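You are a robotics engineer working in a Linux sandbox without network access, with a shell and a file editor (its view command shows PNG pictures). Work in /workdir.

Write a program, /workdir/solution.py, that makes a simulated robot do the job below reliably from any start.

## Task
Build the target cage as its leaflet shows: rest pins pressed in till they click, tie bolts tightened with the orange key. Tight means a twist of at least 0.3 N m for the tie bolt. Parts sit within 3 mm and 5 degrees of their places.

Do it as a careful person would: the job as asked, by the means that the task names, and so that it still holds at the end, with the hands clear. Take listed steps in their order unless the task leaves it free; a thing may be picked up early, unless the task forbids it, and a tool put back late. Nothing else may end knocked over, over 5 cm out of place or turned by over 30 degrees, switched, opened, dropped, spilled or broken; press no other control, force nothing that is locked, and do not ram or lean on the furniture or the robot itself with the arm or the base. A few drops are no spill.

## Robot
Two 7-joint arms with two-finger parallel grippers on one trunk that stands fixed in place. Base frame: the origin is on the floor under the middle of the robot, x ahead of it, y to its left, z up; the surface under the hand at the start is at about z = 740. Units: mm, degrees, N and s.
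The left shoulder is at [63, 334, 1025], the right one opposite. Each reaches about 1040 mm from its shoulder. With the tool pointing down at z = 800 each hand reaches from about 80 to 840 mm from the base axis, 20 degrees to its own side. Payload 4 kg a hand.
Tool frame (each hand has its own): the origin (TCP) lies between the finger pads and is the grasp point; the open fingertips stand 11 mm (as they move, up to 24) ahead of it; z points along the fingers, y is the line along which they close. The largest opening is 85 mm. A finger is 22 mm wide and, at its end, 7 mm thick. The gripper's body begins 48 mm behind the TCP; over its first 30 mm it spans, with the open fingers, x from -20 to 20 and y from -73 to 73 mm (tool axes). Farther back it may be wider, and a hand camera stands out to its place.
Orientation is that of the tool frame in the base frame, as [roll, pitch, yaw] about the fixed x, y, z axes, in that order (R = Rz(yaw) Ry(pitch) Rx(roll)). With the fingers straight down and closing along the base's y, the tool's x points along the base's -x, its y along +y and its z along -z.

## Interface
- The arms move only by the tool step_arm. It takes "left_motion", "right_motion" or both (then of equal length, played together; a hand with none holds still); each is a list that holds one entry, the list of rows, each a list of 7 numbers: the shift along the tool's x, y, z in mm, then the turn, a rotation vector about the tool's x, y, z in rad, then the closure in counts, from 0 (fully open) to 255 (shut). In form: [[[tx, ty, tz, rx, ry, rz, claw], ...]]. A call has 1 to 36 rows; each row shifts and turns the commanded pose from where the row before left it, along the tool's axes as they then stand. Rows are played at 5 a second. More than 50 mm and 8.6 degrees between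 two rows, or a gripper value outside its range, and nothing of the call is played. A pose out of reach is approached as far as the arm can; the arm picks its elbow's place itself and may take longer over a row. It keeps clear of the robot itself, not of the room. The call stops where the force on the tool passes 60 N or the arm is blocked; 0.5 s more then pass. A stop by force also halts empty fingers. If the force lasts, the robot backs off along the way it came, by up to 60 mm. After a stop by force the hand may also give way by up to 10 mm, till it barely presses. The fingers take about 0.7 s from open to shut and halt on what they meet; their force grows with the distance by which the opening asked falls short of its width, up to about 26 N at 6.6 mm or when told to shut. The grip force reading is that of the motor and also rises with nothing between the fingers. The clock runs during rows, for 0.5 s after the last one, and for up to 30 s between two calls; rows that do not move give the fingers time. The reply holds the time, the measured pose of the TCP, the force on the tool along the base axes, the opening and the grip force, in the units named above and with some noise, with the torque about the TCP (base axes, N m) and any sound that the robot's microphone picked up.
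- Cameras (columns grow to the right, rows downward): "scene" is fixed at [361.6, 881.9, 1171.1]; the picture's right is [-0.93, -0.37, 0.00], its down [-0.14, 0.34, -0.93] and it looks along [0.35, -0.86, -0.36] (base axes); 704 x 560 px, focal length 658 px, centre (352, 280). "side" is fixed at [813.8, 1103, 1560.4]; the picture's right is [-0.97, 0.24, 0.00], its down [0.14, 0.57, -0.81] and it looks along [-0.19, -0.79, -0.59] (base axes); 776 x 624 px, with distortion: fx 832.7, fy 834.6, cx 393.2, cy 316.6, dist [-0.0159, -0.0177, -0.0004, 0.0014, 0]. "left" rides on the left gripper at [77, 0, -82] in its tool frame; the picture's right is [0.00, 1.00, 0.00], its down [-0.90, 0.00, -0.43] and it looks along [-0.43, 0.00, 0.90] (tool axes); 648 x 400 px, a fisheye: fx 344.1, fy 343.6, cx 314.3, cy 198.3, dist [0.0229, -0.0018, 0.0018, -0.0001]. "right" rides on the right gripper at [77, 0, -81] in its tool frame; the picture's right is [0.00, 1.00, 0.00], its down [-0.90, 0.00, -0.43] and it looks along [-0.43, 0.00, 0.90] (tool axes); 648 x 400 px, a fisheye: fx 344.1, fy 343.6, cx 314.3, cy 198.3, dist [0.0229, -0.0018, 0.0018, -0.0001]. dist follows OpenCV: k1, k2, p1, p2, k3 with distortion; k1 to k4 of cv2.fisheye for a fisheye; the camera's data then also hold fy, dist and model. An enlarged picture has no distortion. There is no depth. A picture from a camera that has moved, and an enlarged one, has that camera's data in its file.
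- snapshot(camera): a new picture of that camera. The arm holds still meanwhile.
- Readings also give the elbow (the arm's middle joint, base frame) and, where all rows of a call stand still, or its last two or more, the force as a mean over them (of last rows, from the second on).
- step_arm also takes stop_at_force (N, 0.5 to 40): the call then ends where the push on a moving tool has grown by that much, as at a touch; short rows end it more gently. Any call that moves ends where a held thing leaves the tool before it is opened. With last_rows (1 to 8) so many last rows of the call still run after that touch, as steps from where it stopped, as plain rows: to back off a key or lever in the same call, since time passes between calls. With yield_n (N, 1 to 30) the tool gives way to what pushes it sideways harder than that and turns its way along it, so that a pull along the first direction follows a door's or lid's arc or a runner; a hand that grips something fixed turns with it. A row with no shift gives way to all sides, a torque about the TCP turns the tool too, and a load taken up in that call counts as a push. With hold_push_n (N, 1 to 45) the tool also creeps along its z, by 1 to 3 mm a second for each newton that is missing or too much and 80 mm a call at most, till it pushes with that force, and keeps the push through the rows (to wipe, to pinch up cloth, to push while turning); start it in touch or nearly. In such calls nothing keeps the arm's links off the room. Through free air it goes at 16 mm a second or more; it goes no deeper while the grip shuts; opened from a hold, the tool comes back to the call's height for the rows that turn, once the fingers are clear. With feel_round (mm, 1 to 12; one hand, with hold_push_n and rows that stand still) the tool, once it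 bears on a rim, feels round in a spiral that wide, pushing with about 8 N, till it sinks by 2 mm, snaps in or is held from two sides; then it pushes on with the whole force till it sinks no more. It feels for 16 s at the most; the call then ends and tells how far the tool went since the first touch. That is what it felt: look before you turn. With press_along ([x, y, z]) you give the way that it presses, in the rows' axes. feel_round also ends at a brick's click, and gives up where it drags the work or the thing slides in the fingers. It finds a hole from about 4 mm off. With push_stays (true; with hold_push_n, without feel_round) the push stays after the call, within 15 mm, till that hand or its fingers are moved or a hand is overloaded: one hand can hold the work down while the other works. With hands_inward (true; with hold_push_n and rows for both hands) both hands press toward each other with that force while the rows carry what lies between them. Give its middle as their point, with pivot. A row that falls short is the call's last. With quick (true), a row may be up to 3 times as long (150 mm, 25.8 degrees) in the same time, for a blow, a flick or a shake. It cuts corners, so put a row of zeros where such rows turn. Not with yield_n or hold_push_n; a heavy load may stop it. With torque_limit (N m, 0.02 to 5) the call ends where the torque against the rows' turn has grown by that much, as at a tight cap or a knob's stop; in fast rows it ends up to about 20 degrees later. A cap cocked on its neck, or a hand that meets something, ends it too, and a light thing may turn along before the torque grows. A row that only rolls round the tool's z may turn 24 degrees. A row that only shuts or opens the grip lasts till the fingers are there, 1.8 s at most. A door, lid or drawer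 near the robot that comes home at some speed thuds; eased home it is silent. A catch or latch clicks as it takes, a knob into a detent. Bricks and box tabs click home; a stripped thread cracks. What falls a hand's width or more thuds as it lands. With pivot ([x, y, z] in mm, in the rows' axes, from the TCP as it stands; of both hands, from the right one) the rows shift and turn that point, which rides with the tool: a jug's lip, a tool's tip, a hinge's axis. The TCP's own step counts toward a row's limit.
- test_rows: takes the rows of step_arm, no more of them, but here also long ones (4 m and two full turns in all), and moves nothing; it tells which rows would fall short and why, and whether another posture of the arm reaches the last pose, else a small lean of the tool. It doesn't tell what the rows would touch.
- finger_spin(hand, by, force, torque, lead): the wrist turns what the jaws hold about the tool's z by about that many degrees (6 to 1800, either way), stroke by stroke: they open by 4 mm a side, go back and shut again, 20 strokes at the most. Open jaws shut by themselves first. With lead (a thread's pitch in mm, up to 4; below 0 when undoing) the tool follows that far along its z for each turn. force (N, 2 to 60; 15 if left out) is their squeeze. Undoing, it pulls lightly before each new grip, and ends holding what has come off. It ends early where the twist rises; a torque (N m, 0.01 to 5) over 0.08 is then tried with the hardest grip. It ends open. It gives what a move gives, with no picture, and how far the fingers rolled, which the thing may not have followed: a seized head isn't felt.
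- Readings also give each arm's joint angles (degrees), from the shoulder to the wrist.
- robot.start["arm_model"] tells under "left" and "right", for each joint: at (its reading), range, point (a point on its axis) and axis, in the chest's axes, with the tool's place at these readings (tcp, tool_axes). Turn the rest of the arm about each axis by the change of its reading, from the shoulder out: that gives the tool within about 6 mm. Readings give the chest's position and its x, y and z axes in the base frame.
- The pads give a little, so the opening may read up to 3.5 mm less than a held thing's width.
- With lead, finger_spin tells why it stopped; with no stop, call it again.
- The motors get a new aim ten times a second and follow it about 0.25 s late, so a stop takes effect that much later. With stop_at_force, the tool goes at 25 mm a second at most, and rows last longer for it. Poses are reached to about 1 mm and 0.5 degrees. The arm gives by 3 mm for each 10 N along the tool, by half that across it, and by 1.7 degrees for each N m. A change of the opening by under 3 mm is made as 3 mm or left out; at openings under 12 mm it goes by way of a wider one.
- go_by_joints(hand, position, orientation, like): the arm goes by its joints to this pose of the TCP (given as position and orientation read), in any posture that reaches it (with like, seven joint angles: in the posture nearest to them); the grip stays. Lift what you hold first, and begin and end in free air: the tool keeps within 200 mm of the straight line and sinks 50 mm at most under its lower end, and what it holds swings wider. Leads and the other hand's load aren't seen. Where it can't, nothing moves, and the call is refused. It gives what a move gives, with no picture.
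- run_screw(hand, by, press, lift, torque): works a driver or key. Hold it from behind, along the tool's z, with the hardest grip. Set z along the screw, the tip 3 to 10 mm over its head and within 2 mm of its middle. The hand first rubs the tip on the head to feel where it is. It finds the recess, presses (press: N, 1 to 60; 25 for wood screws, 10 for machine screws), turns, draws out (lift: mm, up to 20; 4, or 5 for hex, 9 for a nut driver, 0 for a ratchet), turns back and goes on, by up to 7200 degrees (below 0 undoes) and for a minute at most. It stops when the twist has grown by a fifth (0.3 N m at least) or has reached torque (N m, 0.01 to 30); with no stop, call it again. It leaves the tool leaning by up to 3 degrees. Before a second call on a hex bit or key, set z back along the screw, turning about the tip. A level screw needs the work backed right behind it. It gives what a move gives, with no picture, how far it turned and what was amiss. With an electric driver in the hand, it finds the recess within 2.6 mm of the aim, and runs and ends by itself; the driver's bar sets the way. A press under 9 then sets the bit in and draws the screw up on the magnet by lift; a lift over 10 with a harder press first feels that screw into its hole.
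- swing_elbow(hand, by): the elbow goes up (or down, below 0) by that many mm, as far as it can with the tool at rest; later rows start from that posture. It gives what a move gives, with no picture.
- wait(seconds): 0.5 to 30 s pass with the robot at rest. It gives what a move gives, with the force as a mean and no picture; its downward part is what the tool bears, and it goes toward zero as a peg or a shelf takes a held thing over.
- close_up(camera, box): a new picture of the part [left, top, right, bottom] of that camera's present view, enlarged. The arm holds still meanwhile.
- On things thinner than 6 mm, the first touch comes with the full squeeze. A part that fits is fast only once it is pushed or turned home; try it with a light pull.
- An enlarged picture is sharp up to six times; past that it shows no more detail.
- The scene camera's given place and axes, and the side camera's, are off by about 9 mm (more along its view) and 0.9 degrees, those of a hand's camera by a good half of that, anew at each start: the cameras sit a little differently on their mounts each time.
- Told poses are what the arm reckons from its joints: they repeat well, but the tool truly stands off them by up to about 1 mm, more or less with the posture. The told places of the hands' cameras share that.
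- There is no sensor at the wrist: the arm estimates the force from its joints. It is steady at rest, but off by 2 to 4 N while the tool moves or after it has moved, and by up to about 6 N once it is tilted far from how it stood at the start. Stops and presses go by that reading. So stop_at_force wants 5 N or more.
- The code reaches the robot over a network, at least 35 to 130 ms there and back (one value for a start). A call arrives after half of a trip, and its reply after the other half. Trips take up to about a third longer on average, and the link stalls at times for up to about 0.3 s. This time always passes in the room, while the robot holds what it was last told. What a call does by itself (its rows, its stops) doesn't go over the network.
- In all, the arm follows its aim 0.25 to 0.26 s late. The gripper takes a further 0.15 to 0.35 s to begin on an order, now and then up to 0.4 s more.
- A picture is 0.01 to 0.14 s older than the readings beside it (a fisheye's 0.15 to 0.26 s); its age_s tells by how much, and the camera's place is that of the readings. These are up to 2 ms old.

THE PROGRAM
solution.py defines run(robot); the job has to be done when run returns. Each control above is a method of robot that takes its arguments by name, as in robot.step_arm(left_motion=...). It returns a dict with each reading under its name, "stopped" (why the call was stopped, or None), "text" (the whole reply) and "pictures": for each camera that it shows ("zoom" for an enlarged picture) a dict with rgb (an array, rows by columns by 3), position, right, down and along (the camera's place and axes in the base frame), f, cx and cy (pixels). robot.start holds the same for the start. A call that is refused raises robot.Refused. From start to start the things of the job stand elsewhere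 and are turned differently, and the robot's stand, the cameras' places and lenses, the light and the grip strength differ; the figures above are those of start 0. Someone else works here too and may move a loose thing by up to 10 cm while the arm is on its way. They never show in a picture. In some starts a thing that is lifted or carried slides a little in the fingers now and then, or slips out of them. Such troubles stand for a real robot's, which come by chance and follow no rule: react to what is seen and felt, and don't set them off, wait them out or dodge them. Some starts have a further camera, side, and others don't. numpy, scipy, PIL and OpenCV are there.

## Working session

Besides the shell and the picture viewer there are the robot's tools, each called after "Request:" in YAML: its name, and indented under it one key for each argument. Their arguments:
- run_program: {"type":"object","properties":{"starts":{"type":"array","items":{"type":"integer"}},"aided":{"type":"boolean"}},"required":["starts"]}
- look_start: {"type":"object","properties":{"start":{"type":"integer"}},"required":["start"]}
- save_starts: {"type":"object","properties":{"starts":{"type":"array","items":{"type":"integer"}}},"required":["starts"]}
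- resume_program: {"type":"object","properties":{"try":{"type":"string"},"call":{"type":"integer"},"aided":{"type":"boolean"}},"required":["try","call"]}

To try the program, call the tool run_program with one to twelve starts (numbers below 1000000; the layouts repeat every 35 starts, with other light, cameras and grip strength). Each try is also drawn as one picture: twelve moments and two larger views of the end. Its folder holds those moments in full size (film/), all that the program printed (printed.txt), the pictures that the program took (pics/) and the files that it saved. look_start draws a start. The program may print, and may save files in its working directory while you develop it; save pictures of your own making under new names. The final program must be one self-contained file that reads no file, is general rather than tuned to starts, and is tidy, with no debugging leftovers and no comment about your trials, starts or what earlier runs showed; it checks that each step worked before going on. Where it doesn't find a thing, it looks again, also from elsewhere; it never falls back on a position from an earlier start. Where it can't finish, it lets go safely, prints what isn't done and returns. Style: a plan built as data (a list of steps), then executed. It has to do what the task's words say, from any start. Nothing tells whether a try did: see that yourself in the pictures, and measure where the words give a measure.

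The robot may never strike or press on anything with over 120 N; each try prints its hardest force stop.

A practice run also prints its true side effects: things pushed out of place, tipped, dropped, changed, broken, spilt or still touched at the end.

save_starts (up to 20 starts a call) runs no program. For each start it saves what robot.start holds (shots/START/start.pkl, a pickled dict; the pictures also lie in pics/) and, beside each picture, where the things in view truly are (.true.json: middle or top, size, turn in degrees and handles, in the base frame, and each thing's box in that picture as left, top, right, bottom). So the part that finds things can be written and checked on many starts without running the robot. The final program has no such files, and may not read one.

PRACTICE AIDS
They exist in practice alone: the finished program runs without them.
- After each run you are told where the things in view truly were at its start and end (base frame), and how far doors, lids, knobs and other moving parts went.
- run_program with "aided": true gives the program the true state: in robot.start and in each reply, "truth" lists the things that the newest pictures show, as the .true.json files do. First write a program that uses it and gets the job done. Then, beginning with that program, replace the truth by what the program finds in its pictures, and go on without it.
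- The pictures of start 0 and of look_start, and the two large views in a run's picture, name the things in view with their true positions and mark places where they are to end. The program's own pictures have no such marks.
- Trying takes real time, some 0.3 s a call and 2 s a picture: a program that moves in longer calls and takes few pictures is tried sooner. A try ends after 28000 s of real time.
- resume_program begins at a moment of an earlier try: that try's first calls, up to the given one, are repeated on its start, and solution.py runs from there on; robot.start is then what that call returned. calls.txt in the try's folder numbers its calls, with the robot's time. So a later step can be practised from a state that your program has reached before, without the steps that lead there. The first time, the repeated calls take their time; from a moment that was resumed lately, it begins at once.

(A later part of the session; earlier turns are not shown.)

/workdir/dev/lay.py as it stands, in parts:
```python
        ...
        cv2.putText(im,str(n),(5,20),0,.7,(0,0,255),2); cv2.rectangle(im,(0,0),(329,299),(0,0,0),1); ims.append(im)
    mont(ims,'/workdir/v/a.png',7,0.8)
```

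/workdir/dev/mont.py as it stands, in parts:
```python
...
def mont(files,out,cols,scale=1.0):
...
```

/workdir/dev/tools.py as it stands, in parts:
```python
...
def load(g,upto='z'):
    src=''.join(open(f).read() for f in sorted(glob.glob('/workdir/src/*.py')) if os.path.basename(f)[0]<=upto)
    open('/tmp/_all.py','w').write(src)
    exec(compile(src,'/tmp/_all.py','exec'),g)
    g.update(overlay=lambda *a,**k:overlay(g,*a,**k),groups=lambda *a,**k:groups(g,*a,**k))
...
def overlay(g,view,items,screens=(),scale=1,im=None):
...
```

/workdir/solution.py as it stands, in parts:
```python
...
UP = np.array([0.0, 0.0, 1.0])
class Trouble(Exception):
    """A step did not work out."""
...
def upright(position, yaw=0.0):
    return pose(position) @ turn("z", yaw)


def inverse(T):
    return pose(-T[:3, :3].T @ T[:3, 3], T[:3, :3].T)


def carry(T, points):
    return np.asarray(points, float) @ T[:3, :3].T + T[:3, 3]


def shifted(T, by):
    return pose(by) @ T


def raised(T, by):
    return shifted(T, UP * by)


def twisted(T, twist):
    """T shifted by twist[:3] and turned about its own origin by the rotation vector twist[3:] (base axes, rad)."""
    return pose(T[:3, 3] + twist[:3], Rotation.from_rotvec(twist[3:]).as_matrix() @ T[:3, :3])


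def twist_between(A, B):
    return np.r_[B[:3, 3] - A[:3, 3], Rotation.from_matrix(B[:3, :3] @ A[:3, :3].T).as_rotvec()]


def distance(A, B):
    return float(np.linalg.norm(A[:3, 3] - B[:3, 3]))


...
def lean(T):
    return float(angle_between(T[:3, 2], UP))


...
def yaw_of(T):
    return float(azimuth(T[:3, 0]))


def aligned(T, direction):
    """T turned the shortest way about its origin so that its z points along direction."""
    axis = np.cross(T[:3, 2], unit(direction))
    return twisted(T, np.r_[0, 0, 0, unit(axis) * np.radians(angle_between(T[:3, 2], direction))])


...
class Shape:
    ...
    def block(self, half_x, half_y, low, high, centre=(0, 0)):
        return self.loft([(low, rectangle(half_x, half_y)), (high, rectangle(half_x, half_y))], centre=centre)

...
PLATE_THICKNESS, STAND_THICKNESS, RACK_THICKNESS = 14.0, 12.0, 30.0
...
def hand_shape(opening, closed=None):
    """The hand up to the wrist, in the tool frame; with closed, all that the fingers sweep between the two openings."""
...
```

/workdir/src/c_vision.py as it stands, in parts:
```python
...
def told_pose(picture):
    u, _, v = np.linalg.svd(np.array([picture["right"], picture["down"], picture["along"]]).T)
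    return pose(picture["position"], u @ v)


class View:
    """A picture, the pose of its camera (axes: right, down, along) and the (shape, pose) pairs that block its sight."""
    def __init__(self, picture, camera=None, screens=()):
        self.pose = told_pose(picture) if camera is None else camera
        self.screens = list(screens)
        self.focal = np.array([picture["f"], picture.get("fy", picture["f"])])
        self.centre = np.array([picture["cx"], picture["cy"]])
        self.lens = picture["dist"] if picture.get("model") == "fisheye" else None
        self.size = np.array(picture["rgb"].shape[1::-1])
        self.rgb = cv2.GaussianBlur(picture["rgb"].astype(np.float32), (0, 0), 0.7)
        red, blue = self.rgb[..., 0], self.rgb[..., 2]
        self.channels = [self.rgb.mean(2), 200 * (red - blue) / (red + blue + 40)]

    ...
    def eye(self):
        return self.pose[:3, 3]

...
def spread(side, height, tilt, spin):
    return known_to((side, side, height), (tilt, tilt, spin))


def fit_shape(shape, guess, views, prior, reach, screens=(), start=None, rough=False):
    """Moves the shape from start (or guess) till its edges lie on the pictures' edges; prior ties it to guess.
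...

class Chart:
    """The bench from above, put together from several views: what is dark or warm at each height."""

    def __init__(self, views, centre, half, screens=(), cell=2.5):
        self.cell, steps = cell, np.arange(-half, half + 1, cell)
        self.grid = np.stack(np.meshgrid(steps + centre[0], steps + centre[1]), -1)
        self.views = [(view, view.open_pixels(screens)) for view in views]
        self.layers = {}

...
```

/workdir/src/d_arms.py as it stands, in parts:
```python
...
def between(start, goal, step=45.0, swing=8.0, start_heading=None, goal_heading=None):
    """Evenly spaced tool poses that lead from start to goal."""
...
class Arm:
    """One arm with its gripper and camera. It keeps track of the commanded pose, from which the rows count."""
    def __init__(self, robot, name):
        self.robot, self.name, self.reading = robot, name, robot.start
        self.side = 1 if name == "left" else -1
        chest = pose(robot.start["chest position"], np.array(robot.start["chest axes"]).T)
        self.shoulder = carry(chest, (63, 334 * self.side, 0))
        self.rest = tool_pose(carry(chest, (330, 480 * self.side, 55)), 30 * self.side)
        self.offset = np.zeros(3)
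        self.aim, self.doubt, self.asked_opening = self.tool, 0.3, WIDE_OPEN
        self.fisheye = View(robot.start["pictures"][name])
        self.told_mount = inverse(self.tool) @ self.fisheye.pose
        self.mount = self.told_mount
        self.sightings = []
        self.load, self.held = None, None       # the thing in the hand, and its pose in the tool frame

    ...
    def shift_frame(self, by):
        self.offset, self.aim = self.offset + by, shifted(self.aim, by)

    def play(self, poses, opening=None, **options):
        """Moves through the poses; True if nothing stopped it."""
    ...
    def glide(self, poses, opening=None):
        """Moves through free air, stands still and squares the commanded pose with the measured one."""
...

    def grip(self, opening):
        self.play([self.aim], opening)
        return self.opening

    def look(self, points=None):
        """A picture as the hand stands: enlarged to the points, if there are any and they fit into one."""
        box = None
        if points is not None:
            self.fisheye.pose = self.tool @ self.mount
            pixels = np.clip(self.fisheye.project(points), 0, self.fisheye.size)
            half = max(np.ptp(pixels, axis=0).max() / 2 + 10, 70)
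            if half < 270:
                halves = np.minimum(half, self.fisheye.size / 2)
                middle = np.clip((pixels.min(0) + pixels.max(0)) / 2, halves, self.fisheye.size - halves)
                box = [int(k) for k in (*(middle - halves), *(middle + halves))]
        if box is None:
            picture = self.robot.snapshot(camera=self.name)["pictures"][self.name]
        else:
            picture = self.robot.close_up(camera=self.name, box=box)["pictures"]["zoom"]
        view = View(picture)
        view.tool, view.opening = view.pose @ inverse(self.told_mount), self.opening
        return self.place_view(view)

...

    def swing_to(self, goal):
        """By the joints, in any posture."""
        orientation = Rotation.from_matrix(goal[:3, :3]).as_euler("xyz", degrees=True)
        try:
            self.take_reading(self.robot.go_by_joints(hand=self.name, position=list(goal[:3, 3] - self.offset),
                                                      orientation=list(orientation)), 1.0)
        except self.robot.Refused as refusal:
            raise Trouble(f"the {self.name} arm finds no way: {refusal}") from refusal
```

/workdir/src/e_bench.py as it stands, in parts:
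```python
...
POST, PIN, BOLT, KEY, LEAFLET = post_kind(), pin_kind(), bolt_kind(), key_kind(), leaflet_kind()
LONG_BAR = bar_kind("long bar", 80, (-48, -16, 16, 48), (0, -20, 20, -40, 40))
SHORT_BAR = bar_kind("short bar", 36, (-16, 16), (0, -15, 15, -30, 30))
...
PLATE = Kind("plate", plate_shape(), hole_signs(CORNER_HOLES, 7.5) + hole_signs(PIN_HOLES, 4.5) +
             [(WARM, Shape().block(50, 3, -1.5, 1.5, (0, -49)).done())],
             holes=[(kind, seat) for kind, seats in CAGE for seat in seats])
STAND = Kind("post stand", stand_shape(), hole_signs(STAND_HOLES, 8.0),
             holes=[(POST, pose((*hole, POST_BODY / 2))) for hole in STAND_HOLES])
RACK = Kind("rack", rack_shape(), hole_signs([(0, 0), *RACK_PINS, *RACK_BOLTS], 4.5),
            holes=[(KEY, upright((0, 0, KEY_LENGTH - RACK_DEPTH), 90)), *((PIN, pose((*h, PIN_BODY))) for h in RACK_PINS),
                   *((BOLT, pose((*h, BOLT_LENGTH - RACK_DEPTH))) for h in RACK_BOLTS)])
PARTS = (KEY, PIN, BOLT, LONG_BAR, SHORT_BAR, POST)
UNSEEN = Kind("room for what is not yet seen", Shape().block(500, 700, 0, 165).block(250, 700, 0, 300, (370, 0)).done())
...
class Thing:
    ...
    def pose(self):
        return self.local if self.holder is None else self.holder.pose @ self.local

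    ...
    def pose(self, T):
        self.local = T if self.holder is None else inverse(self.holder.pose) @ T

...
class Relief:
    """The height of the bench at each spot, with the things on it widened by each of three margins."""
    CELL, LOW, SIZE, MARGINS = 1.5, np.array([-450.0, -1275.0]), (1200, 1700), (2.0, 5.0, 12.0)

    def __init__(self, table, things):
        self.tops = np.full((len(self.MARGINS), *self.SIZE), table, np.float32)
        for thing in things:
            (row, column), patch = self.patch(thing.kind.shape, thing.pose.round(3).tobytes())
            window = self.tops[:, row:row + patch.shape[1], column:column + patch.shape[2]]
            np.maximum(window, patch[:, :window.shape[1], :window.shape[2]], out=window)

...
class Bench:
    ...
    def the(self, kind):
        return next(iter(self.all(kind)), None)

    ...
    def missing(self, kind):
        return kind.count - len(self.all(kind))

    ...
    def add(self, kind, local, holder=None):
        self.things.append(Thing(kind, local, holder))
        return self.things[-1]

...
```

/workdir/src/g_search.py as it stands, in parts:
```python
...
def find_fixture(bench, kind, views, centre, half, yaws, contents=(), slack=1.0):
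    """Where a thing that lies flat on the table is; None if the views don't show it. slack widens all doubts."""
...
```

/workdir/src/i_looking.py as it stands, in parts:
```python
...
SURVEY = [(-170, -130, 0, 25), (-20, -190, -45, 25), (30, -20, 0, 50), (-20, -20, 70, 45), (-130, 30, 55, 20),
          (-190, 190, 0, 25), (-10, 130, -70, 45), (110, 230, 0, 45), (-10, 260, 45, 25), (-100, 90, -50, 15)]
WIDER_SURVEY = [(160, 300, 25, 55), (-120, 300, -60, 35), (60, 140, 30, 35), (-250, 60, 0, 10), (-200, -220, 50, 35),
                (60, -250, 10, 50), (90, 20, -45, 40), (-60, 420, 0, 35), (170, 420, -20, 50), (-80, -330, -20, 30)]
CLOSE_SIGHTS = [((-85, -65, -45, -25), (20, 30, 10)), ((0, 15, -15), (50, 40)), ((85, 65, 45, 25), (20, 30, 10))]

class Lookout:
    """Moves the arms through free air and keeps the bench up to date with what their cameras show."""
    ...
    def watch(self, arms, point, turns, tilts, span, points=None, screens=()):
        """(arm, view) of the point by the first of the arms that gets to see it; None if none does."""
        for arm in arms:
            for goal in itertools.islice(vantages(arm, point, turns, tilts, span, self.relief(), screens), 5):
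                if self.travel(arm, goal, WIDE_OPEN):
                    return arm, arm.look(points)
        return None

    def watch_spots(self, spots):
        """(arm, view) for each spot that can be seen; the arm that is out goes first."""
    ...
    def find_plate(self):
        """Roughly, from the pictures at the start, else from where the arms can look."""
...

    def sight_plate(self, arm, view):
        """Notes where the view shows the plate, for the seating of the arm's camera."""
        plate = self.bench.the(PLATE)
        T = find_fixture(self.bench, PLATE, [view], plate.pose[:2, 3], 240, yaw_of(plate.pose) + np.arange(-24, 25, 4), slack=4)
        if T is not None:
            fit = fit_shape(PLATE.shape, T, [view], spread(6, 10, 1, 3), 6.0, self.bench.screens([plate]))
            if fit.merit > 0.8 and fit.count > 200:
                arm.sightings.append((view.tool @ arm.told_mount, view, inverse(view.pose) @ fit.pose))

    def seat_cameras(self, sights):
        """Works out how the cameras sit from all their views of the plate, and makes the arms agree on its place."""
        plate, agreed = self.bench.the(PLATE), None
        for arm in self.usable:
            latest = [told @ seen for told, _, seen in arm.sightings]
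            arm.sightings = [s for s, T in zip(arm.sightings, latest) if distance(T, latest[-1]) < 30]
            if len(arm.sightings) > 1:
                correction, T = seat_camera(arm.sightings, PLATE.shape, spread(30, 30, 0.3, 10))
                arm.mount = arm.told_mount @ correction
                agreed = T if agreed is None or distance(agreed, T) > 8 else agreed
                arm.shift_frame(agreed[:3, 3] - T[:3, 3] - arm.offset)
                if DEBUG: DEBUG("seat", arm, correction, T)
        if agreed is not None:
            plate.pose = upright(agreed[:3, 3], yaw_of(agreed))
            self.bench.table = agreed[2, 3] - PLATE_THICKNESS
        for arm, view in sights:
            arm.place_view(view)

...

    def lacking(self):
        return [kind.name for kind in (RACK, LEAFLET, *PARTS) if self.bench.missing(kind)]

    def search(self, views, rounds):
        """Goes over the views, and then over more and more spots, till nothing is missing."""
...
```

```bash
cd /workdir && python3 - <<'E'
import re
def sub(f,a,b,n=1):
    s=open(f).read(); assert s.count(a)>=1,(f,a); open(f,'w').write(s.replace(a,b) if n==0 else s.replace(a,b,n))
def cut(f,a,b,new):
    s=open(f).read(); i=s.index(a); j=s.index(b,i) if b else len(s); open(f,'w').write(s[:i]+new+s[j:])
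c='src/c_vision.py'
sub(c,'''        self.rgb = cv2.GaussianBlur(picture["rgb"].astype(np.float32), (0, 0), 0.7)
        red, blue = self.rgb[..., 0], self.rgb[..., 2]
        self.channels = [self.rgb.mean(2), 200 * (red - blue) / (red + blue + 40)]''',
'''        red, green, blue = cv2.split(cv2.GaussianBlur(picture["rgb"].astype(np.float32), (0, 0), 0.7))
        self.channels = [(red + green + blue) / 3, 200 * (red - blue) / (red + blue + 40)]''')
cut(c,'def seat_camera','class Chart','''def seat_camera(sightings, mounting):
    """From (view, fit) pairs of one level thing, and the information on the camera's mounting that there is so far:

    the camera's true pose in its supposed frame, the new information, the thing's pose, and how ill each pair agrees.
    """
    thing = first = sightings[-1][1].pose
    correction, prior = np.zeros(6), spread(30, 30, 0.3, 10)
    for _ in range(3):
        normal, discords = np.zeros((12, 12)), []
        normal[:6, :6], normal[6:, 6:] = prior, mounting
        pull = np.r_[prior @ twist_between(thing, aligned(first, UP)), -mounting @ correction]
        for view, fit in sightings:
            camera = view.pose @ twisted(np.eye(4), correction)
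            seen = camera @ inverse(view.pose) @ fit.pose
            axes, lever, error = camera[:3, :3], seen[:3, 3] - camera[:3, 3], twist_between(thing, seen)
            rates = np.c_[np.eye(6), -np.block([[axes, np.cross(axes.T, lever).T], [np.zeros((3, 3)), axes]])]
            doubt = np.linalg.inv(fit.information + spread(50, 50, 9, 9)) + np.linalg.inv(spread(0.4, 0.4, 0.1, 0.1))
            normal += rates.T @ np.linalg.solve(doubt, rates)
            pull += rates.T @ np.linalg.solve(doubt, error)
            discords.append(np.sqrt(error @ np.linalg.solve(doubt, error)))
        step = np.linalg.solve(normal, pull)
        thing, correction = twisted(thing, step[:6]), correction + step[6:]
    return twisted(np.eye(4), correction), np.linalg.inv(np.linalg.inv(normal)[6:, 6:]), thing, discords


''')
d='src/d_arms.py'
sub(d,'''        self.mount = self.told_mount
        self.sightings = []
''','''        self.mount, self.mounting = self.told_mount, spread(6, 6, 0.7, 0.7)     # the camera's pose, and its information
''')
cut(d,'        view = View(picture)\n','    def swing_to','''        tool = shifted(told_pose(picture) @ inverse(self.told_mount), self.offset)
        return View(picture, tool @ self.mount, [(hand_shape(round(self.opening)), tool)])

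''')
sub(d,'''    def grip(self, opening):''','''    def creep(self, goal, force, step=2.0):
        """Straight down to the goal, till the tool meets this force; it allows for how the tool stands off its aim."""
        goal = twisted(goal, twist_between(self.tool, self.aim) * (1, 1, 0, 1, 1, 1))
        top = raised(goal, self.aim[2, 3] - goal[2, 3])
        return self.play([*between(self.aim, top), *between(top, goal, step)], stop_at_force=force)

    def rise(self, by, step=30.0):
        return self.glide(between(self.aim, raised(self.aim, by), step))

    def grip(self, opening):''')
sub('src/e_bench.py','np.array([-450.0, -1275.0]), (1200, 1700)','np.array([-150.0, -1050.0]), (900, 1400)')
i='src/i_looking.py'
sub(i,'CLOSE_SIGHTS = ','''# Views of the plate by which a camera is seated: the turns and tilts that will do for each.
FAR_SIGHTS = [((-80, -60, -40), (25, 15, 35)), ((-30, -10), (35, 25)), ((0, 15, -15), (55, 48)), ((30, 10, -10), (0, 10, 20)),
              ((80, 60, 40), (25, 15, 35))]
CLOSE_SIGHTS = ''')
cut(i,'    def sight_plate','    def lacking','''    def sight_plate(self, arm, turns, tilts, span):
        """(view, fit) of the bare plate, or None."""
        plate = self.bench.the(PLATE)
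        yaws = yaw_of(plate.pose) + np.arange(-44, 45, 4)
        sight = self.watch([arm], plate.pose[:3, 3], turns, tilts, span, carry(plate.pose, 1.15 * PLATE.shape.hull))
        if sight is None:
            return None
        view, screens = sight[1], self.bench.screens([plate])
        T = find_fixture(self.bench, PLATE, [view], plate.pose[:2, 3], 160, yaws, slack=4)
        if T is not None:
            fit = fit_shape(PLATE.shape, T, [view], spread(6, 10, 1, 3), 6.0, screens)
            fit = fit_shape(PLATE.shape, fit.pose, [view], spread(10, 10, 2, 5), 2.0, screens)
            if DEBUG: DEBUG("sight", fit)
            if fit.merit > 0.7 and fit.count > 150:
                return view, fit
        T = find_fixture(self.bench, PLATE, [arm.look()], plate.pose[:2, 3], 260, yaws, slack=4)
        plate.pose = plate.pose if T is None else T
        return None

    def seat_camera(self, arm, sights, span):
        """Works out how the arm's camera sits; gives the plate's pose as this arm finds it, or None."""
        sightings = []
        for _ in range(2):
            sightings += filter(None, [self.sight_plate(arm, turns, tilts, span) for turns, tilts in sights])
            while len(sightings) > len(sights) // 2 + 0.5:
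                correction, mounting, T, discords = seat_camera(sightings, arm.mounting)
                if DEBUG: DEBUG("seat", arm, correction, T, discords)
                if max(discords) < 8:
                    arm.mount, arm.mounting = arm.mount @ correction, mounting
                    return T
                del sightings[int(np.argmax(discords))]
        return None

    def seat_cameras(self, sights, span):
        """Seats the cameras and makes the arms agree on the plate's place; gives the arms for which that worked."""
        plate, seated = self.bench.the(PLATE), []
        for arm in sorted(self.usable, key=lambda arm: arm is not self.active):
            T = self.seat_camera(arm, sights, span)
            if T is None:
                continue
            if seated and distance(plate.pose, T) < 6:
                arm.shift_frame(plate.pose[:3, 3] - T[:3, 3])
            else:
                plate.pose, self.bench.table = upright(T[:3, 3], yaw_of(T)), T[2, 3] - PLATE_THICKNESS
            seated.append(arm)
        return seated

    def survey(self):
        """Finds all things, and how the cameras sit on the hands."""
        self.find_plate()
        self.usable = self.seat_cameras(FAR_SIGHTS, 300)
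        if not self.usable:
            raise Trouble("no camera gets a good view of the plate")
        views = [view for _, view in self.watch_spots(SURVEY)]
        self.search(views, [WIDER_SURVEY[k:k + 3] for k in range(0, len(WIDER_SURVEY), 3)])
        self.seat_cameras(CLOSE_SIGHTS, 185)
        self.bench.ground = [carry(thing.pose, thing.kind.shape.hull) for thing in self.bench.things
                             if thing.kind in (PLATE, RACK, STAND, LONG_BAR, SHORT_BAR)]

''')
E
cat > dev/hook.py <<'E'

import pickle as _pk, time as _tm, io as _io
_T0=_tm.time()
def _f(a,n=1): return np.round(np.asarray(a,float),n).tolist()
_LOG=open('log.txt','w') if 'OFFLINE' not in globals() else None
_ST=dict(calls=0,t=0,views=[])
def say(*a,loud=False):
    s=f'[{_tm.time()-_T0:4.0f}|{_tm.process_time():4.0f}|t{_ST["t"]:.0f}|c{_ST["calls"]}|v{len(_ST["views"])-1}] '+' '.join(str(x) for x in a)
    if _LOG: _LOG.write(s+'\n'); _LOG.flush()
    if loud or not _LOG: print(s,flush=True)
def _dbg(k,*a):
    if k=='seat':
        arm,c,T,d=a; say('seat',arm.name,_f(c[:3,3]),_f(np.degrees(twist_between(np.eye(4),c)[3:]),2),'plate',_f(T[:3,3]),_f(yaw_of(T)),_f(lean(T),2),'off',_f(arm.offset),_f(d))
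    elif k=='sight': say('sight %.2f'%a[0].merit,a[0].count,_f(a[0].pose[:3,3]))
    elif isinstance(k,str): say(k,*[_f(x,2) if isinstance(x,(np.ndarray,float,np.floating)) else x for x in a])
DEBUG=_dbg
_look=Arm.look
def look(self,points=None):
    v=_look(self,points); _ST['views'].append((self.name,v.pose,v.screens[0][1],self.opening,_ST['calls'])); return v
Arm.look=look
_review=review
def review(bench,views,outward,thorough):
    _review(bench,views,outward,thorough); say('review',len(views),thorough,{k.name:bench.missing(k) for k in (RACK,LEAFLET,STAND,*PARTS) if bench.missing(k)})
_KINDS={k.name:k for k in (PLATE,RACK,STAND,LEAFLET,UNSEEN,*PARTS)}
class _Spy:
    def __init__(s,r): s._r=r; s.start=r.start; s.Refused=r.Refused
    def __getattr__(s,n):
        f=getattr(s._r,n)
        def g(*a,**k):
            _ST['calls']+=1; r=f(*a,**k); _ST['t']=r.get('t',_ST['t'])
            if r.get('heard') or (r.get('stopped') and 'stop_at_force' not in k): say('  !',n,r.get('heard'),r.get('stopped'))
            if n=='test_rows' and 'every row is in reach' not in r['text']: say('  test_rows:',r['text'][:260].replace('\n',' | '))
            return r
        return g
class _P(_pk.Pickler):
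    def persistent_id(s,o):
        if isinstance(o,Kind): return ('kind',o.name)
        if isinstance(o,_Spy): return ('robot',)
        if isinstance(o,View): return ('view',{k:v for k,v in o.__dict__.items() if k in('pose','focal','centre','lens','size')})
        if isinstance(o,Thing) : return ('thing',id(o),o.__dict__) if id(o) not in s.seen and not s.seen.add(id(o)) else ('thing',id(o),None)
        if isinstance(o,(Arm,Bench)): return ('obj',type(o).__name__,id(o),o.__dict__ if id(o) not in s.seen and not s.seen.add(id(o)) else None)
def dump(b,name):
    for a in b.arms: a.reading={k:v for k,v in a.reading.items() if k!='pictures'}
    with open(name,'wb') as f: p=_P(f); p.seen=set(); p.dump((b.__dict__,_ST))
def restore(name,robot,cls):
    objs={}
    class U(_pk.Unpickler):
        def persistent_load(s,i):
            if i[0]=='kind': return _KINDS[i[1]]
            if i[0]=='robot': return robot
            if i[0]=='view': v=View.__new__(View); v.__dict__.update(i[1]); v.screens=[]; return v
            c,k,d=(Thing,i[1],i[2]) if i[0]=='thing' else (globals()[i[1]],i[2],i[3])
            o=objs.setdefault(k,c.__new__(c))
            if d is not None: o.__dict__.update(d)
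            return o
    d,st=U(open(name,'rb')).load(); b=cls.__new__(cls); b.__dict__.update(d); _ST.update(st); return b
E
cat > dev/e8.py <<'E'
def run(robot):
    b=Lookout(_Spy(robot))
    try: b.survey()
    except Trouble as t: say('TROUBLE',t,loud=True)
    dump(b,'bench.pkl'); say('end',loud=True)
E
sed -i '/^DEBUG = None/d' src/g_search.py; printf '\nDEBUG = None\n' > src/z_debug.py
cat src/*.py dev/hook.py dev/e8.py > solution.py; python3 -c "
OFFLINE=1
exec(open('solution.py').read())"
```

```text
(no output)
```

Request:
run_program:
  starts: [24]

```text
start 24: the program ran to its end; ended at 163 s after 101 calls; force stops 0; side effects: none; picture: runs/016_start24/film.png
truly, at the start (base frame, mm): cage base plate middle [711.0, 55.0, 747.0], turned -89.0 degrees; hexagon post middle [622.0, 187.0, 770.0], turned -6.0 degrees; hexagon post middle [690.0, 188.0, 770.0], turned -179.0 degrees; hexagon post middle [529.0, 335.0, 770.0], turned 134.0 degrees; hexagon post middle [846.0, 358.0, 770.0], turned 135.0 degrees; hexagon post middle [842.0, 258.0, 751.0], turned -72.0 degrees; hexagon post middle [817.0, -28.0, 770.0], turned 16.0 degrees; hexagon post middle [756.0, 180.0, 756.0], turned -1.0 degrees; hexagon post middle [684.0, 352.0, 751.0], turned -37.0 degrees; long cage bar middle [511.0, 44.0, 748.0], turned -91.0 degrees; short cage bar middle [626.0, 2.0, 748.0], turned -90.0 degrees; long cage bar middle [569.0, 23.0, 748.0], turned -81.0 degrees; short cage bar middle [504.0, 205.0, 748.0], turned 2.0 degrees; tie bolt middle [651.0, -121.0, 814.0], turned -87.0 degrees; tie bolt middle [655.0, -185.0, 814.0], turned -87.0 degrees; tie bolt middle [711.0, -117.0, 814.0], turned -87.0 degrees
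truly, at the end (base frame, mm): cage base plate middle [711.0, 55.0, 747.0], turned -89.0 degrees; hexagon post middle [622.0, 187.0, 770.0], turned -6.0 degrees; hexagon post middle [690.0, 188.0, 770.0], turned -179.0 degrees; hexagon post middle [529.0, 335.0, 770.0], turned 134.0 degrees; hexagon post middle [846.0, 358.0, 770.0], turned 135.0 degrees; hexagon post middle [842.0, 258.0, 751.0], turned -72.0 degrees; hexagon post middle [817.0, -28.0, 770.0], turned 16.0 degrees; hexagon post middle [756.0, 180.0, 756.0], turned -1.0 degrees; hexagon post middle [684.0, 352.0, 751.0], turned -37.0 degrees; long cage bar middle [511.0, 44.0, 748.0], turned -91.0 degrees; short cage bar middle [626.0, 2.0, 748.0], turned -90.0 degrees; long cage bar middle [569.0, 23.0, 748.0], turned -81.0 degrees; short cage bar middle [504.0, 205.0, 748.0], turned 2.0 degrees; tie bolt middle [651.0, -121.0, 814.0], turned -87.0 degrees; tie bolt middle [655.0, -185.0, 814.0], turned -87.0 degrees; tie bolt middle [711.0, -117.0, 814.0], turned -87.0 degrees
[ 253|  47|t163|c101|v28] end
```

```bash
cd /workdir && cat runs/016_start24/log.txt; ls runs/016_start24; tail -3 runs/016_start24/calls.txt | cut -c1-200; cat > dev/rep.py <<'E'
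from tools import *
import lay
OFFLINE=1
load(globals(),'zz'); exec(open('/workdir/dev/hook.py').read())
import json,types,time
from PIL import Image
def pic(f):
    d=json.load(open(f[:-4]+'.json')); d['rgb']=np.array(Image.open(f).convert('RGB')); return d
class Run:
    def __init__(s,d,name='bench.pkl'):
        s.d=sorted(glob.glob(f'/workdir/runs/{d}'+('' if 'start' in d else '*')))[0]; s.n=int(s.d.split('start')[1])
        s.L=restore(s.d+'/'+name,None,globals().get('Builder',Lookout)); s.b=s.L.bench; s.arms={a.name:a for a in s.L.arms}
        st=[f for f in (s.d+'/bench.pkl',) if os.path.exists(f)]
        if st and name!='bench.pkl': restore(st[0],None,Lookout)
        s.views=list(_ST['views'])
        fs=[f for f in sorted(glob.glob(s.d+'/pics/*.png'),key=lambda f:int(os.path.basename(f).split('_')[0])) if not os.path.basename(f).startswith('000')]
        s.files=[None]*(len(s.views)-len(fs))+fs
    def view(s,k):
        name,cam,tool,op,c=s.views[k]; p=pic(s.files[k]); v=View(p,cam,[(hand_shape(round(op)),tool)]); v.rgb=p['rgb']; v.tool=tool; v.arm=s.arms[name]; return v
    def show(s,ks,cols=2,scale=1,out='/workdir/v/a.png',more=(),things=True):
        ims=[]
        for k in ks:
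            v=s.view(k); im=np.ascontiguousarray(v.rgb[...,::-1])
            for t in s.b.things*things:
                if t.kind is not UNSEEN: im=overlay(v,[t.body],s.b.screens([t]),im=im)
            if more: im=overlay(v,more,im=im)
            cv2.putText(im,str(k),(5,25),0,.8,(255,0,255),2); ims.append(im)
        mont(ims,out,cols,scale)
    def table(s):
        for t in s.b.things: print('%-10s'%t.kind.name,t.pose[:3,3].round(1),'yaw %.0f lean %.0f'%(yaw_of(t.pose),lean(t.pose)),t.holder.kind.name if t.holder else '')
E
cd dev; cat mont.py; python3 -c "
from rep import *
r=Run('016'); r.table(); print([ (k,r.view(k).size.tolist(),int(r.view(k).focal[0])) for k in (0,10,24)])"
```

```text
[  18|   3|t13|c5|v0] sight 1.00 342 [709.2, 62.8, 748.8]
[  22|   3|t16|c8|v1] sight 1.00 342 [707.6, 62.3, 748.9]
[  27|   4|t18|c11|v2] sight 1.00 342 [706.0, 60.0, 747.1]
[  32|   4|t22|c14|v3] sight 1.00 342 [702.1, 55.0, 749.7]
[  37|   4|t24|c17|v4] sight 1.00 342 [701.8, 54.0, 749.2]
[  37|   4|t24|c17|v4] seat right [8.7, -1.2, -4.3] [0.38, -0.09, -0.13] plate [710.9, 54.0, 753.5] -89.4 0.15 off [0.0, 0.0, 0.0] [0.4, 0.3, 1.4, 0.5, 0.8]
[  48|   4|t33|c22|v5] sight 1.00 342 [712.1, 57.8, 750.6]
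[  52|   5|t36|c25|v6] sight 1.00 342 [710.3, 57.9, 750.6]
[  58|   5|t39|c28|v7] sight 1.00 342 [709.3, 56.0, 748.6]
[  63|   5|t42|c31|v8] sight 1.00 342 [707.0, 56.2, 750.4]
[  68|   6|t45|c34|v9] sight 1.00 342 [706.9, 54.5, 750.3]
[  68|   6|t45|c34|v9] seat left [3.8, -1.4, -3.2] [0.28, -0.35, -0.01] plate [710.5, 54.5, 753.7] -89.2 0.05 off [0.0, 0.0, 0.0] [0.5, 0.5, 1.0, 0.3, 0.5]
[  79|   6|t51|c41|v11]   test_rows: left hand would fall short: row 6, 7, 8, 9, 10 (row 6: joint 7 at its end (1 is at the shoulder); short by 8.0 mm and 2.0 degrees; another posture of the arm reaches the last pose)
[  80|   6|t51|c42|v11]   test_rows: left hand would fall short: row 6, 7 (row 6: joint 7 at its end (1 is at the shoulder); short by 16.0 mm and 4.0 degrees; another posture of the arm reaches the last pose)
[  81|   6|t51|c43|v11]   test_rows: left hand would fall short: row 7, 8, 9, 10 (row 7: joint 7 at its end (1 is at the shoulder); short by 14.0 mm and 6.0 degrees; another posture of the arm reaches the last pose)
[  96|   6|t60|c53|v14]   test_rows: left hand would fall short: row 14, 15 (row 14: joint 7 at its end (1 is at the shoulder); short by 5.0 mm and 6.0 degrees; another posture of the arm reaches the last pose)
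[ 142|  20|t82|c70|v19] review 10 False {'long bar': 1, 'post': 1}
[ 155|  33|t82|c70|v19] review 10 True {'post': 1}
[ 211|  45|t124|c81|v22] review 13 True {}
[ 225|  45|t140|c84|v23] sight 1.00 342 [711.1, 54.1, 754.0]
[ 229|  45|t143|c87|v24] sight 0.97 335 [711.0, 53.9, 753.3]
[ 234|  46|t147|c90|v25] sight 1.00 342 [711.2, 54.3, 753.2]
[ 234|  46|t147|c90|v25] seat left [-0.2, 0.1, 0.2] [0.01, 0.01, 0.1] plate [711.1, 54.2, 753.3] -89.3 0.07 off [0.4, -0.5, -0.1] [0.8, 0.6, 0.6]
[ 243|  46|t157|c95|v26] sight 1.00 342 [711.2, 53.6, 754.2]
[ 248|  46|t160|c98|v27] sight 0.98 313 [711.4, 53.6, 753.3]
[ 253|  47|t163|c101|v28] sight 1.00 326 [711.8, 53.6, 754.3]
[ 253|  47|t163|c101|v28] seat right [-0.5, -0.7, 0.2] [-0.1, 0.09, 0.04] plate [711.5, 53.9, 753.8] -89.5 0.11 off [0.0, 0.0, 0.0] [0.4, 0.9, 0.5]
[ 253|  47|t163|c101|v28] end
bench.pkl
calls.txt
film
film.png
log.txt
pics
printed.txt
solution.py
99 160.7 s test_rows
100 163.3 s step_arm
101 163.4 s close_up
import sys,cv2,numpy as np
def mont(files,out,cols,scale=1.0):
    ims=[cv2.imread(f) if isinstance(f,str) else f for f in files]
    h=max(i.shape[0] for i in ims);w=max(i.shape[1] for i in ims)
    rows=(len(ims)+cols-1)//cols
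    M=np.zeros((rows*h,cols*w,3),np.uint8)
    for k,i in enumerate(ims):
        i=i.copy()
        if isinstance(files[k],str): cv2.putText(i,'/'.join(files[k].split('/')[-3:]),(4,14),0,0.45,(0,0,255),1)
        M[k//cols*h:k//cols*h+i.shape[0],k%cols*w:k%cols*w+i.shape[1]]=i
    if scale!=1: M=cv2.resize(M,None,fx=scale,fy=scale,interpolation=cv2.INTER_AREA if scale<1 else cv2.INTER_CUBIC)
    cv2.imwrite(out,M)
if __name__=='__main__':
    mont(sys.argv[4:],sys.argv[1],int(sys.argv[2]),float(sys.argv[3]))
plate      [711.1  54.2 753.3] yaw -89 lean 0 
rack       [ 573.  -157.5  769.5] yaw 3 lean 0 
leaflet    [850.   28.7 739.5] yaw -91 lean 0 
post stand [688.8 274.7 751.5] yaw -0 lean 0 
key        [ 572.8 -158.   829.3] yaw 93 lean 0 rack
rest pin   [ 504.9 -204.5  802.4] yaw 3 lean 0 rack
rest pin   [ 502.6 -160.9  802.3] yaw 3 lean 1 rack
rest pin   [ 500.8 -117.   802.4] yaw 2 lean 1 rack
tie bolt   [ 654.6 -185.7  884.5] yaw 3 lean 0 rack
tie bolt   [ 651.3 -121.9  884.4] yaw -1 lean 0 rack
tie bolt   [ 714.7 -182.5  884.2] yaw 1 lean 1 rack
tie bolt   [ 711.4 -118.3  884.7] yaw 10 lean 0 rack
long bar   [511.4  43.5 747.4] yaw 89 lean 180 
short bar  [626.5   2.1 747.9] yaw 90 lean 0 
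short bar  [504.4 205.4 746.1] yaw 2 lean 180 
post       [843.4 257.2 749.2] yaw 108 lean 90 
post       [756.3 180.4 753.5] yaw 1 lean 85 
post       [622.2 186.6 768.8] yaw -1 lean 0 
post       [530.  334.9 769.4] yaw 8 lean 0 
post       [690.3 187.  769.3] yaw 58 lean 0 
post       [684.5 351.8 750.5] yaw 143 lean 91 
post       [848.6 358.  766.6] yaw -107 lean 0 
long bar   [569.2  23.1 748.8] yaw 99 lean 0 
post       [ 270.2 -184.3  763.8] yaw 178 lean 50 
[(0, [648, 648], 656), (10, [648, 400], 344), (24, [648, 648], 382)]
```

```bash
cd /workdir/dev; python3 -c "
from rep import *
r=Run('016'); r.show([10,11,12,13,14,15,16,17,18,19,20,21],3,0.85)"
```

```text
(no output)
```

View /workdir/v/a.png

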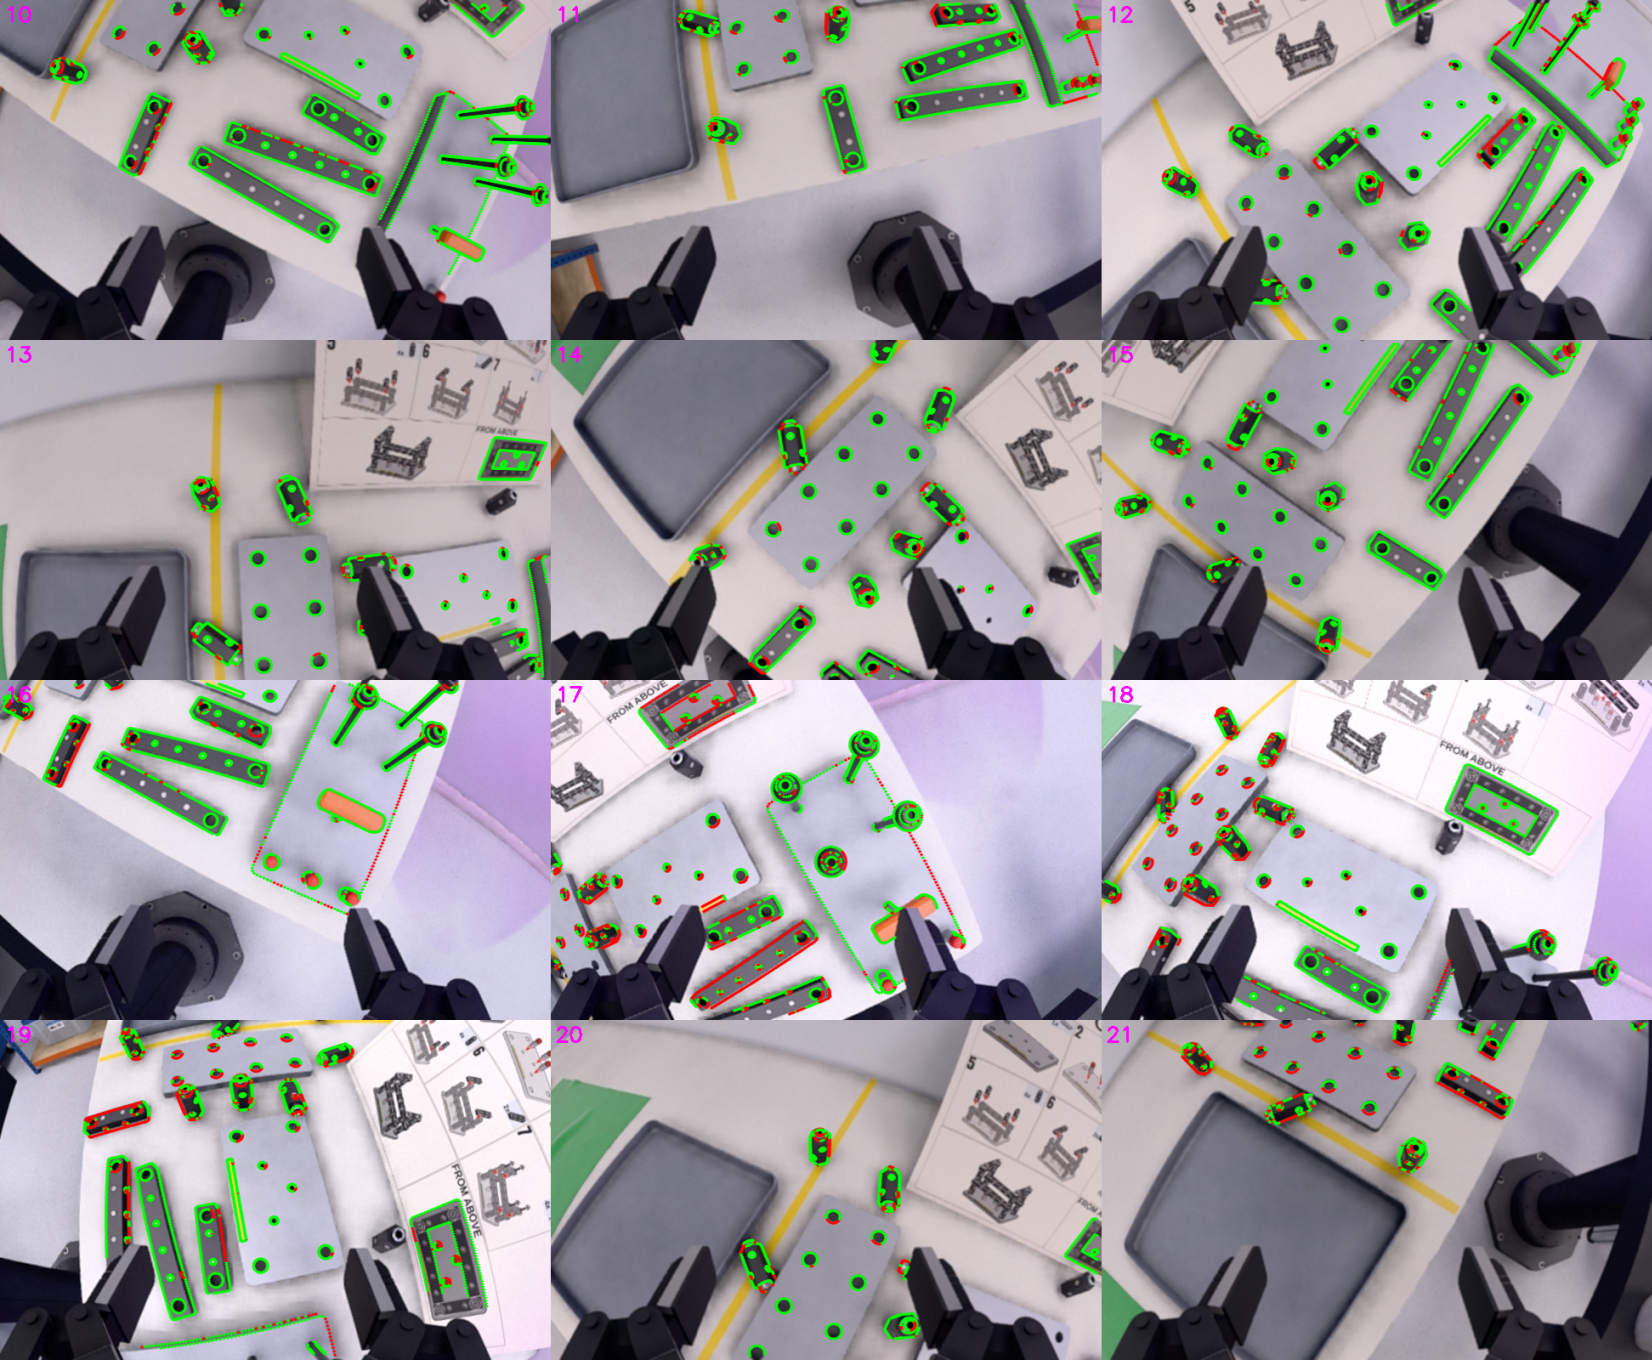

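```bash
cd /workdir/dev; cat > t10.py <<'E'
from rep import *
import rep,cProfile,pstats
r=Run('016'); V=[r.view(k) for k in range(10,20)]
b=Bench(); b.table=r.b.table; b.add(PLATE,r.b.the(PLATE).pose)
def D(k,*a):
    if isinstance(k,Kind) and k in(POST,LONG_BAR): s,T,f=a; print(k.name,'%.2f'%s,T[:3,3].round(),round(lean(T)),'->',f.pose[:3,3].round(),round(lean(f.pose)),'m %.2f s %.2f k %.2f'%(f.merit,f.support,f.mark_support),f.count)
rep.DEBUG=D
p=cProfile.Profile(); p.enable(); review(b,V,r.L.outward,False); p.disable()
pstats.Stats(p).sort_stats('cumtime').print_stats(22)
E
python3 t10.py | cut -c1-150 | grep -v "^$" | head -75
```

```text
post 0.00 [602. 246. 774.] 0 -> [602. 246. 774.] 0 m 0.02 s 0.06 k 0.12 12
post 0.00 [602. 304. 774.] 0 -> [601. 304. 774.] 0 m 0.03 s 0.06 k 0.09 17
post 0.00 [660. 246. 774.] 0 -> [660. 246. 774.] 0 m 0.02 s 0.06 k 0.12 12
post 0.00 [660. 304. 774.] 0 -> [660. 303. 774.] 0 m 0.05 s 0.09 k 0.17 17
post 0.00 [718. 246. 774.] 0 -> [718. 246. 774.] 0 m 0.05 s 0.07 k 0.16 20
post 0.00 [718. 304. 774.] 0 -> [718. 304. 774.] 0 m 0.07 s 0.10 k 0.21 20
post 0.00 [776. 246. 774.] 0 -> [775. 245. 774.] 0 m 0.02 s 0.04 k 0.07 15
post 0.00 [776. 304. 774.] 0 -> [776. 304. 774.] 0 m 0.01 s 0.03 k 0.09 9
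post 0.00 [674. 134. 776.] 0 -> [674. 135. 776.] 0 m 0.01 s 0.03 k 0.11 7
post 0.00 [676. -26. 776.] 0 -> [676. -25. 776.] 0 m 0.04 s 0.08 k 0.15 16
post 0.00 [748. -25. 776.] 0 -> [748. -25. 776.] 0 m 0.02 s 0.05 k 0.11 14
post 0.00 [746. 135. 776.] 0 -> [746. 135. 776.] 0 m 0.21 s 0.17 k 0.30 65
long bar 0.00 [675.  54. 806.] 0 -> [675.  54. 806.] 0 m 0.06 s 0.08 k 0.01 52
long bar 0.00 [747.  55. 806.] 0 -> [746.  55. 806.] 0 m 0.08 s 0.08 k 0.07 57
post 0.00 [674. 134. 837.] 0 -> [674. 134. 837.] 0 m 0.00 s 0.02 k 0.00 5
post 0.00 [676. -26. 837.] 0 -> [676. -25. 837.] 0 m 0.03 s 0.10 k 0.00 19
post 0.00 [748. -25. 837.] 0 -> [747. -25. 837.] 0 m 0.06 s 0.08 k 0.15 26
post 0.00 [746. 135. 837.] 0 -> [746. 135. 837.] 0 m 0.05 s 0.06 k 0.10 24
long bar 0.72 [571.  24. 747.] 0 -> [569.  23. 748.] 179 m 0.58 s 0.87 k 0.00 719
long bar 0.68 [514.  44. 747.] 0 -> [511.  43. 747.] 180 m 0.97 s 0.97 k 0.97 786
long bar 0.47 [234.  49. 747.] 0 -> [234.  49. 747.] 0 m 0.00 s 0.00 k 0.00 0
long bar 0.45 [574.   9. 747.] 0 -> [572.  10. 749.] 177 m 0.44 s 0.65 k 0.00 362
long bar 0.44 [569.  39. 747.] 0 -> [567.  38. 747.] 178 m 0.63 s 0.63 k 0.63 504
long bar 0.44 [629.   2. 747.] 0 -> [629.   2. 747.] 0 m 0.00 s 0.00 k 0.00 0
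long bar 0.44 [629. -16. 747.] 0 -> [629. -16. 747.] 0 m 0.00 s 0.00 k 0.00 0
long bar 0.44 [629.  32. 747.] 0 -> [629.  32. 747.] 0 m 0.00 s 0.00 k 0.00 0
long bar 0.44 [629. -33. 747.] 0 -> [626. -43. 749.] 178 m 0.61 s 0.61 k 0.61 347
long bar 0.43 [494. 207. 747.] 0 -> [494. 207. 747.] 0 m 0.00 s 0.00 k 0.00 0
long bar 0.43 [471. 204. 747.] 0 -> [471. 204. 747.] 0 m 0.00 s 0.00 k 0.00 0
post 0.71 [ 231. -388.  750.] 90 -> [ 231. -388.  750.] 90 m 0.00 s 0.00 k 0.00 0
post 0.62 [846. 259. 750.] 90 -> [843. 257. 749.] 90 m 0.88 s 0.88 k 0.87 540
post 0.60 [816. -28. 769.] 0 -> [818. -29. 768.] 1 m 0.71 s 0.74 k 0.65 409
post 0.59 [756. 179. 750.] 90 -> [756. 180. 754.] 85 m 0.85 s 0.81 k 0.95 401
post 0.58 [854. 362. 750.] 90 -> [861. 364. 752.] 88 m 0.36 s 0.41 k 0.28 174
post 0.56 [624. 187. 769.] 0 -> [622. 187. 769.] 1 m 0.82 s 0.87 k 0.70 323
post 0.56 [584. -48. 750.] 90 -> [582. -47. 749.] 89 m 0.28 s 0.34 k 0.15 120
post 0.56 [561.  94. 750.] 90 -> [559.  93. 749.] 89 m 0.36 s 0.45 k 0.20 173
post 0.55 [531. 334. 769.] 0 -> [530. 335. 769.] 1 m 0.74 s 0.77 k 0.67 447
post 0.55 [691. 187. 769.] 0 -> [690. 187. 769.] 0 m 0.73 s 0.80 k 0.59 415
post 0.55 [684. 347. 750.] 90 -> [684. 352. 751.] 91 m 0.84 s 0.82 k 0.88 449
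post 0.50 [231.  12. 750.] 90 -> [231.  12. 750.] 90 m 0.00 s 0.00 k 0.00 0
post 0.50 [846. 357. 769.] 0 -> [849. 358. 767.] 1 m 0.79 s 0.80 k 0.79 474
post 0.45 [826. -26. 750.] 90 -> [826. -26. 750.] 90 m 0.00 s 0.00 k 0.00 0
post 0.44 [ 246. -386.  750.] 90 -> [ 246. -386.  750.] 90 m 0.00 s 0.00 k 0.00 0
post 0.42 [ 246. -391.  757.] 70 -> [ 246. -391.  757.] 70 m 0.00 s 0.00 k 0.00 0
post 0.41 [269. 422. 757.] 70 -> [269. 422. 757.] 70 m 0.00 s 0.00 k 0.00 0
post 0.41 [569.  37. 750.] 90 -> [569.  37. 750.] 90 m 0.00 s 0.00 k 0.00 0
post 0.41 [574.   9. 750.] 90 -> [572.  12. 751.] 90 m 0.25 s 0.36 k 0.03 141
post 0.41 [236.  92. 750.] 90 -> [236.  92. 750.] 90 m 0.00 s 0.00 k 0.00 0
post 0.40 [231. -21. 769.] 0 -> [231. -21. 769.] 0 m 0.00 s 0.00 k 0.00 0
post 0.39 [ 251. -376.  757.] 70 -> [ 251. -376.  757.] 70 m 0.00 s 0.00 k 0.00 0
post 0.39 [231.  -8. 750.] 90 -> [231.  -8. 750.] 90 m 0.00 s 0.00 k 0.00 0
post 0.38 [ 231. -401.  769.] 0 -> [ 231. -401.  769.] 0 m 0.00 s 0.00 k 0.00 0
post 0.38 [549. 104. 750.] 90 -> [549. 104. 750.] 90 m 0.00 s 0.00 k 0.00 0
post 0.38 [566.  67. 750.] 90 -> [564.  65. 752.] 88 m 0.31 s 0.41 k 0.11 159
post 0.38 [579. -23. 750.] 90 -> [577. -19. 750.] 89 m 0.26 s 0.33 k 0.12 121
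post 0.37 [234. -21. 757.] 70 -> [234. -21. 757.] 70 m 0.00 s 0.00 k 0.00 0
post 0.37 [584. -58. 769.] 0 -> [584. -58. 769.] 0 m 0.00 s 0.00 k 0.00 0
post 0.37 [581. -51. 757.] 70 -> [581. -46. 753.] 70 m 0.31 s 0.31 k 0.29 117
post 0.37 [ 241. -401.  750.] 90 -> [ 241. -401.  750.] 90 m 0.00 s 0.00 k 0.00 0
post 0.35 [556.  97. 757.] 70 -> [559.  91. 754.] 75 m 0.36 s 0.46 k 0.17 177
post 0.34 [266. 422. 769.] 0 -> [266. 422. 769.] 0 m 0.00 s 0.00 k 0.00 0
post 0.34 [816. -28. 757.] 70 -> [816. -28. 757.] 70 m 0.00 s 0.00 k 0.00 0
post 0.33 [231. 112. 757.] 70 -> [231. 112. 757.] 70 m 0.00 s 0.00 k 0.00 0
post 0.33 [ 246. -391.  769.] 0 -> [ 244. -391.  770.] 2 m 0.18 s 0.27 k 0.00 54
post 0.33 [509. 412. 757.] 70 -> [509. 412. 757.] 70 m 0.00 s 0.00 k 0.00 0
post 0.32 [231. 197. 757.] 70 -> [231. 197. 757.] 70 m 0.00 s 0.00 k 0.00 0
post 0.32 [231. 384. 769.] 0 -> [231. 384. 769.] 0 m 0.00 s 0.00 k 0.00 0
post 0.31 [ 244. -376.  769.] 0 -> [ 244. -376.  769.] 0 m 0.00 s 0.00 k 0.00 0
post 0.31 [779. 394. 757.] 70 -> [779. 394. 757.] 70 m 0.00 s 0.00 k 0.00 0
post 0.31 [581. -43. 769.] 0 -> [581. -43. 769.] 0 m 0.00 s 0.00 k 0.00 0
post 0.31 [231. 177. 757.] 70 -> [231. 177. 757.] 70 m 0.00 s 0.00 k 0.00 0
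post 0.31 [834. 347. 769.] 0 -> [848. 358. 768.] 0 m 0.80 s 0.80 k 0.79 399
post 0.31 [586. -36. 757.] 70 -> [581. -44. 755.] 75 m 0.29 s 0.35 k 0.17 135
post 0.31 [559. 104. 769.] 0 -> [559. 104. 769.] 0 m 0.00 s 0.00 k 0.00 0
```

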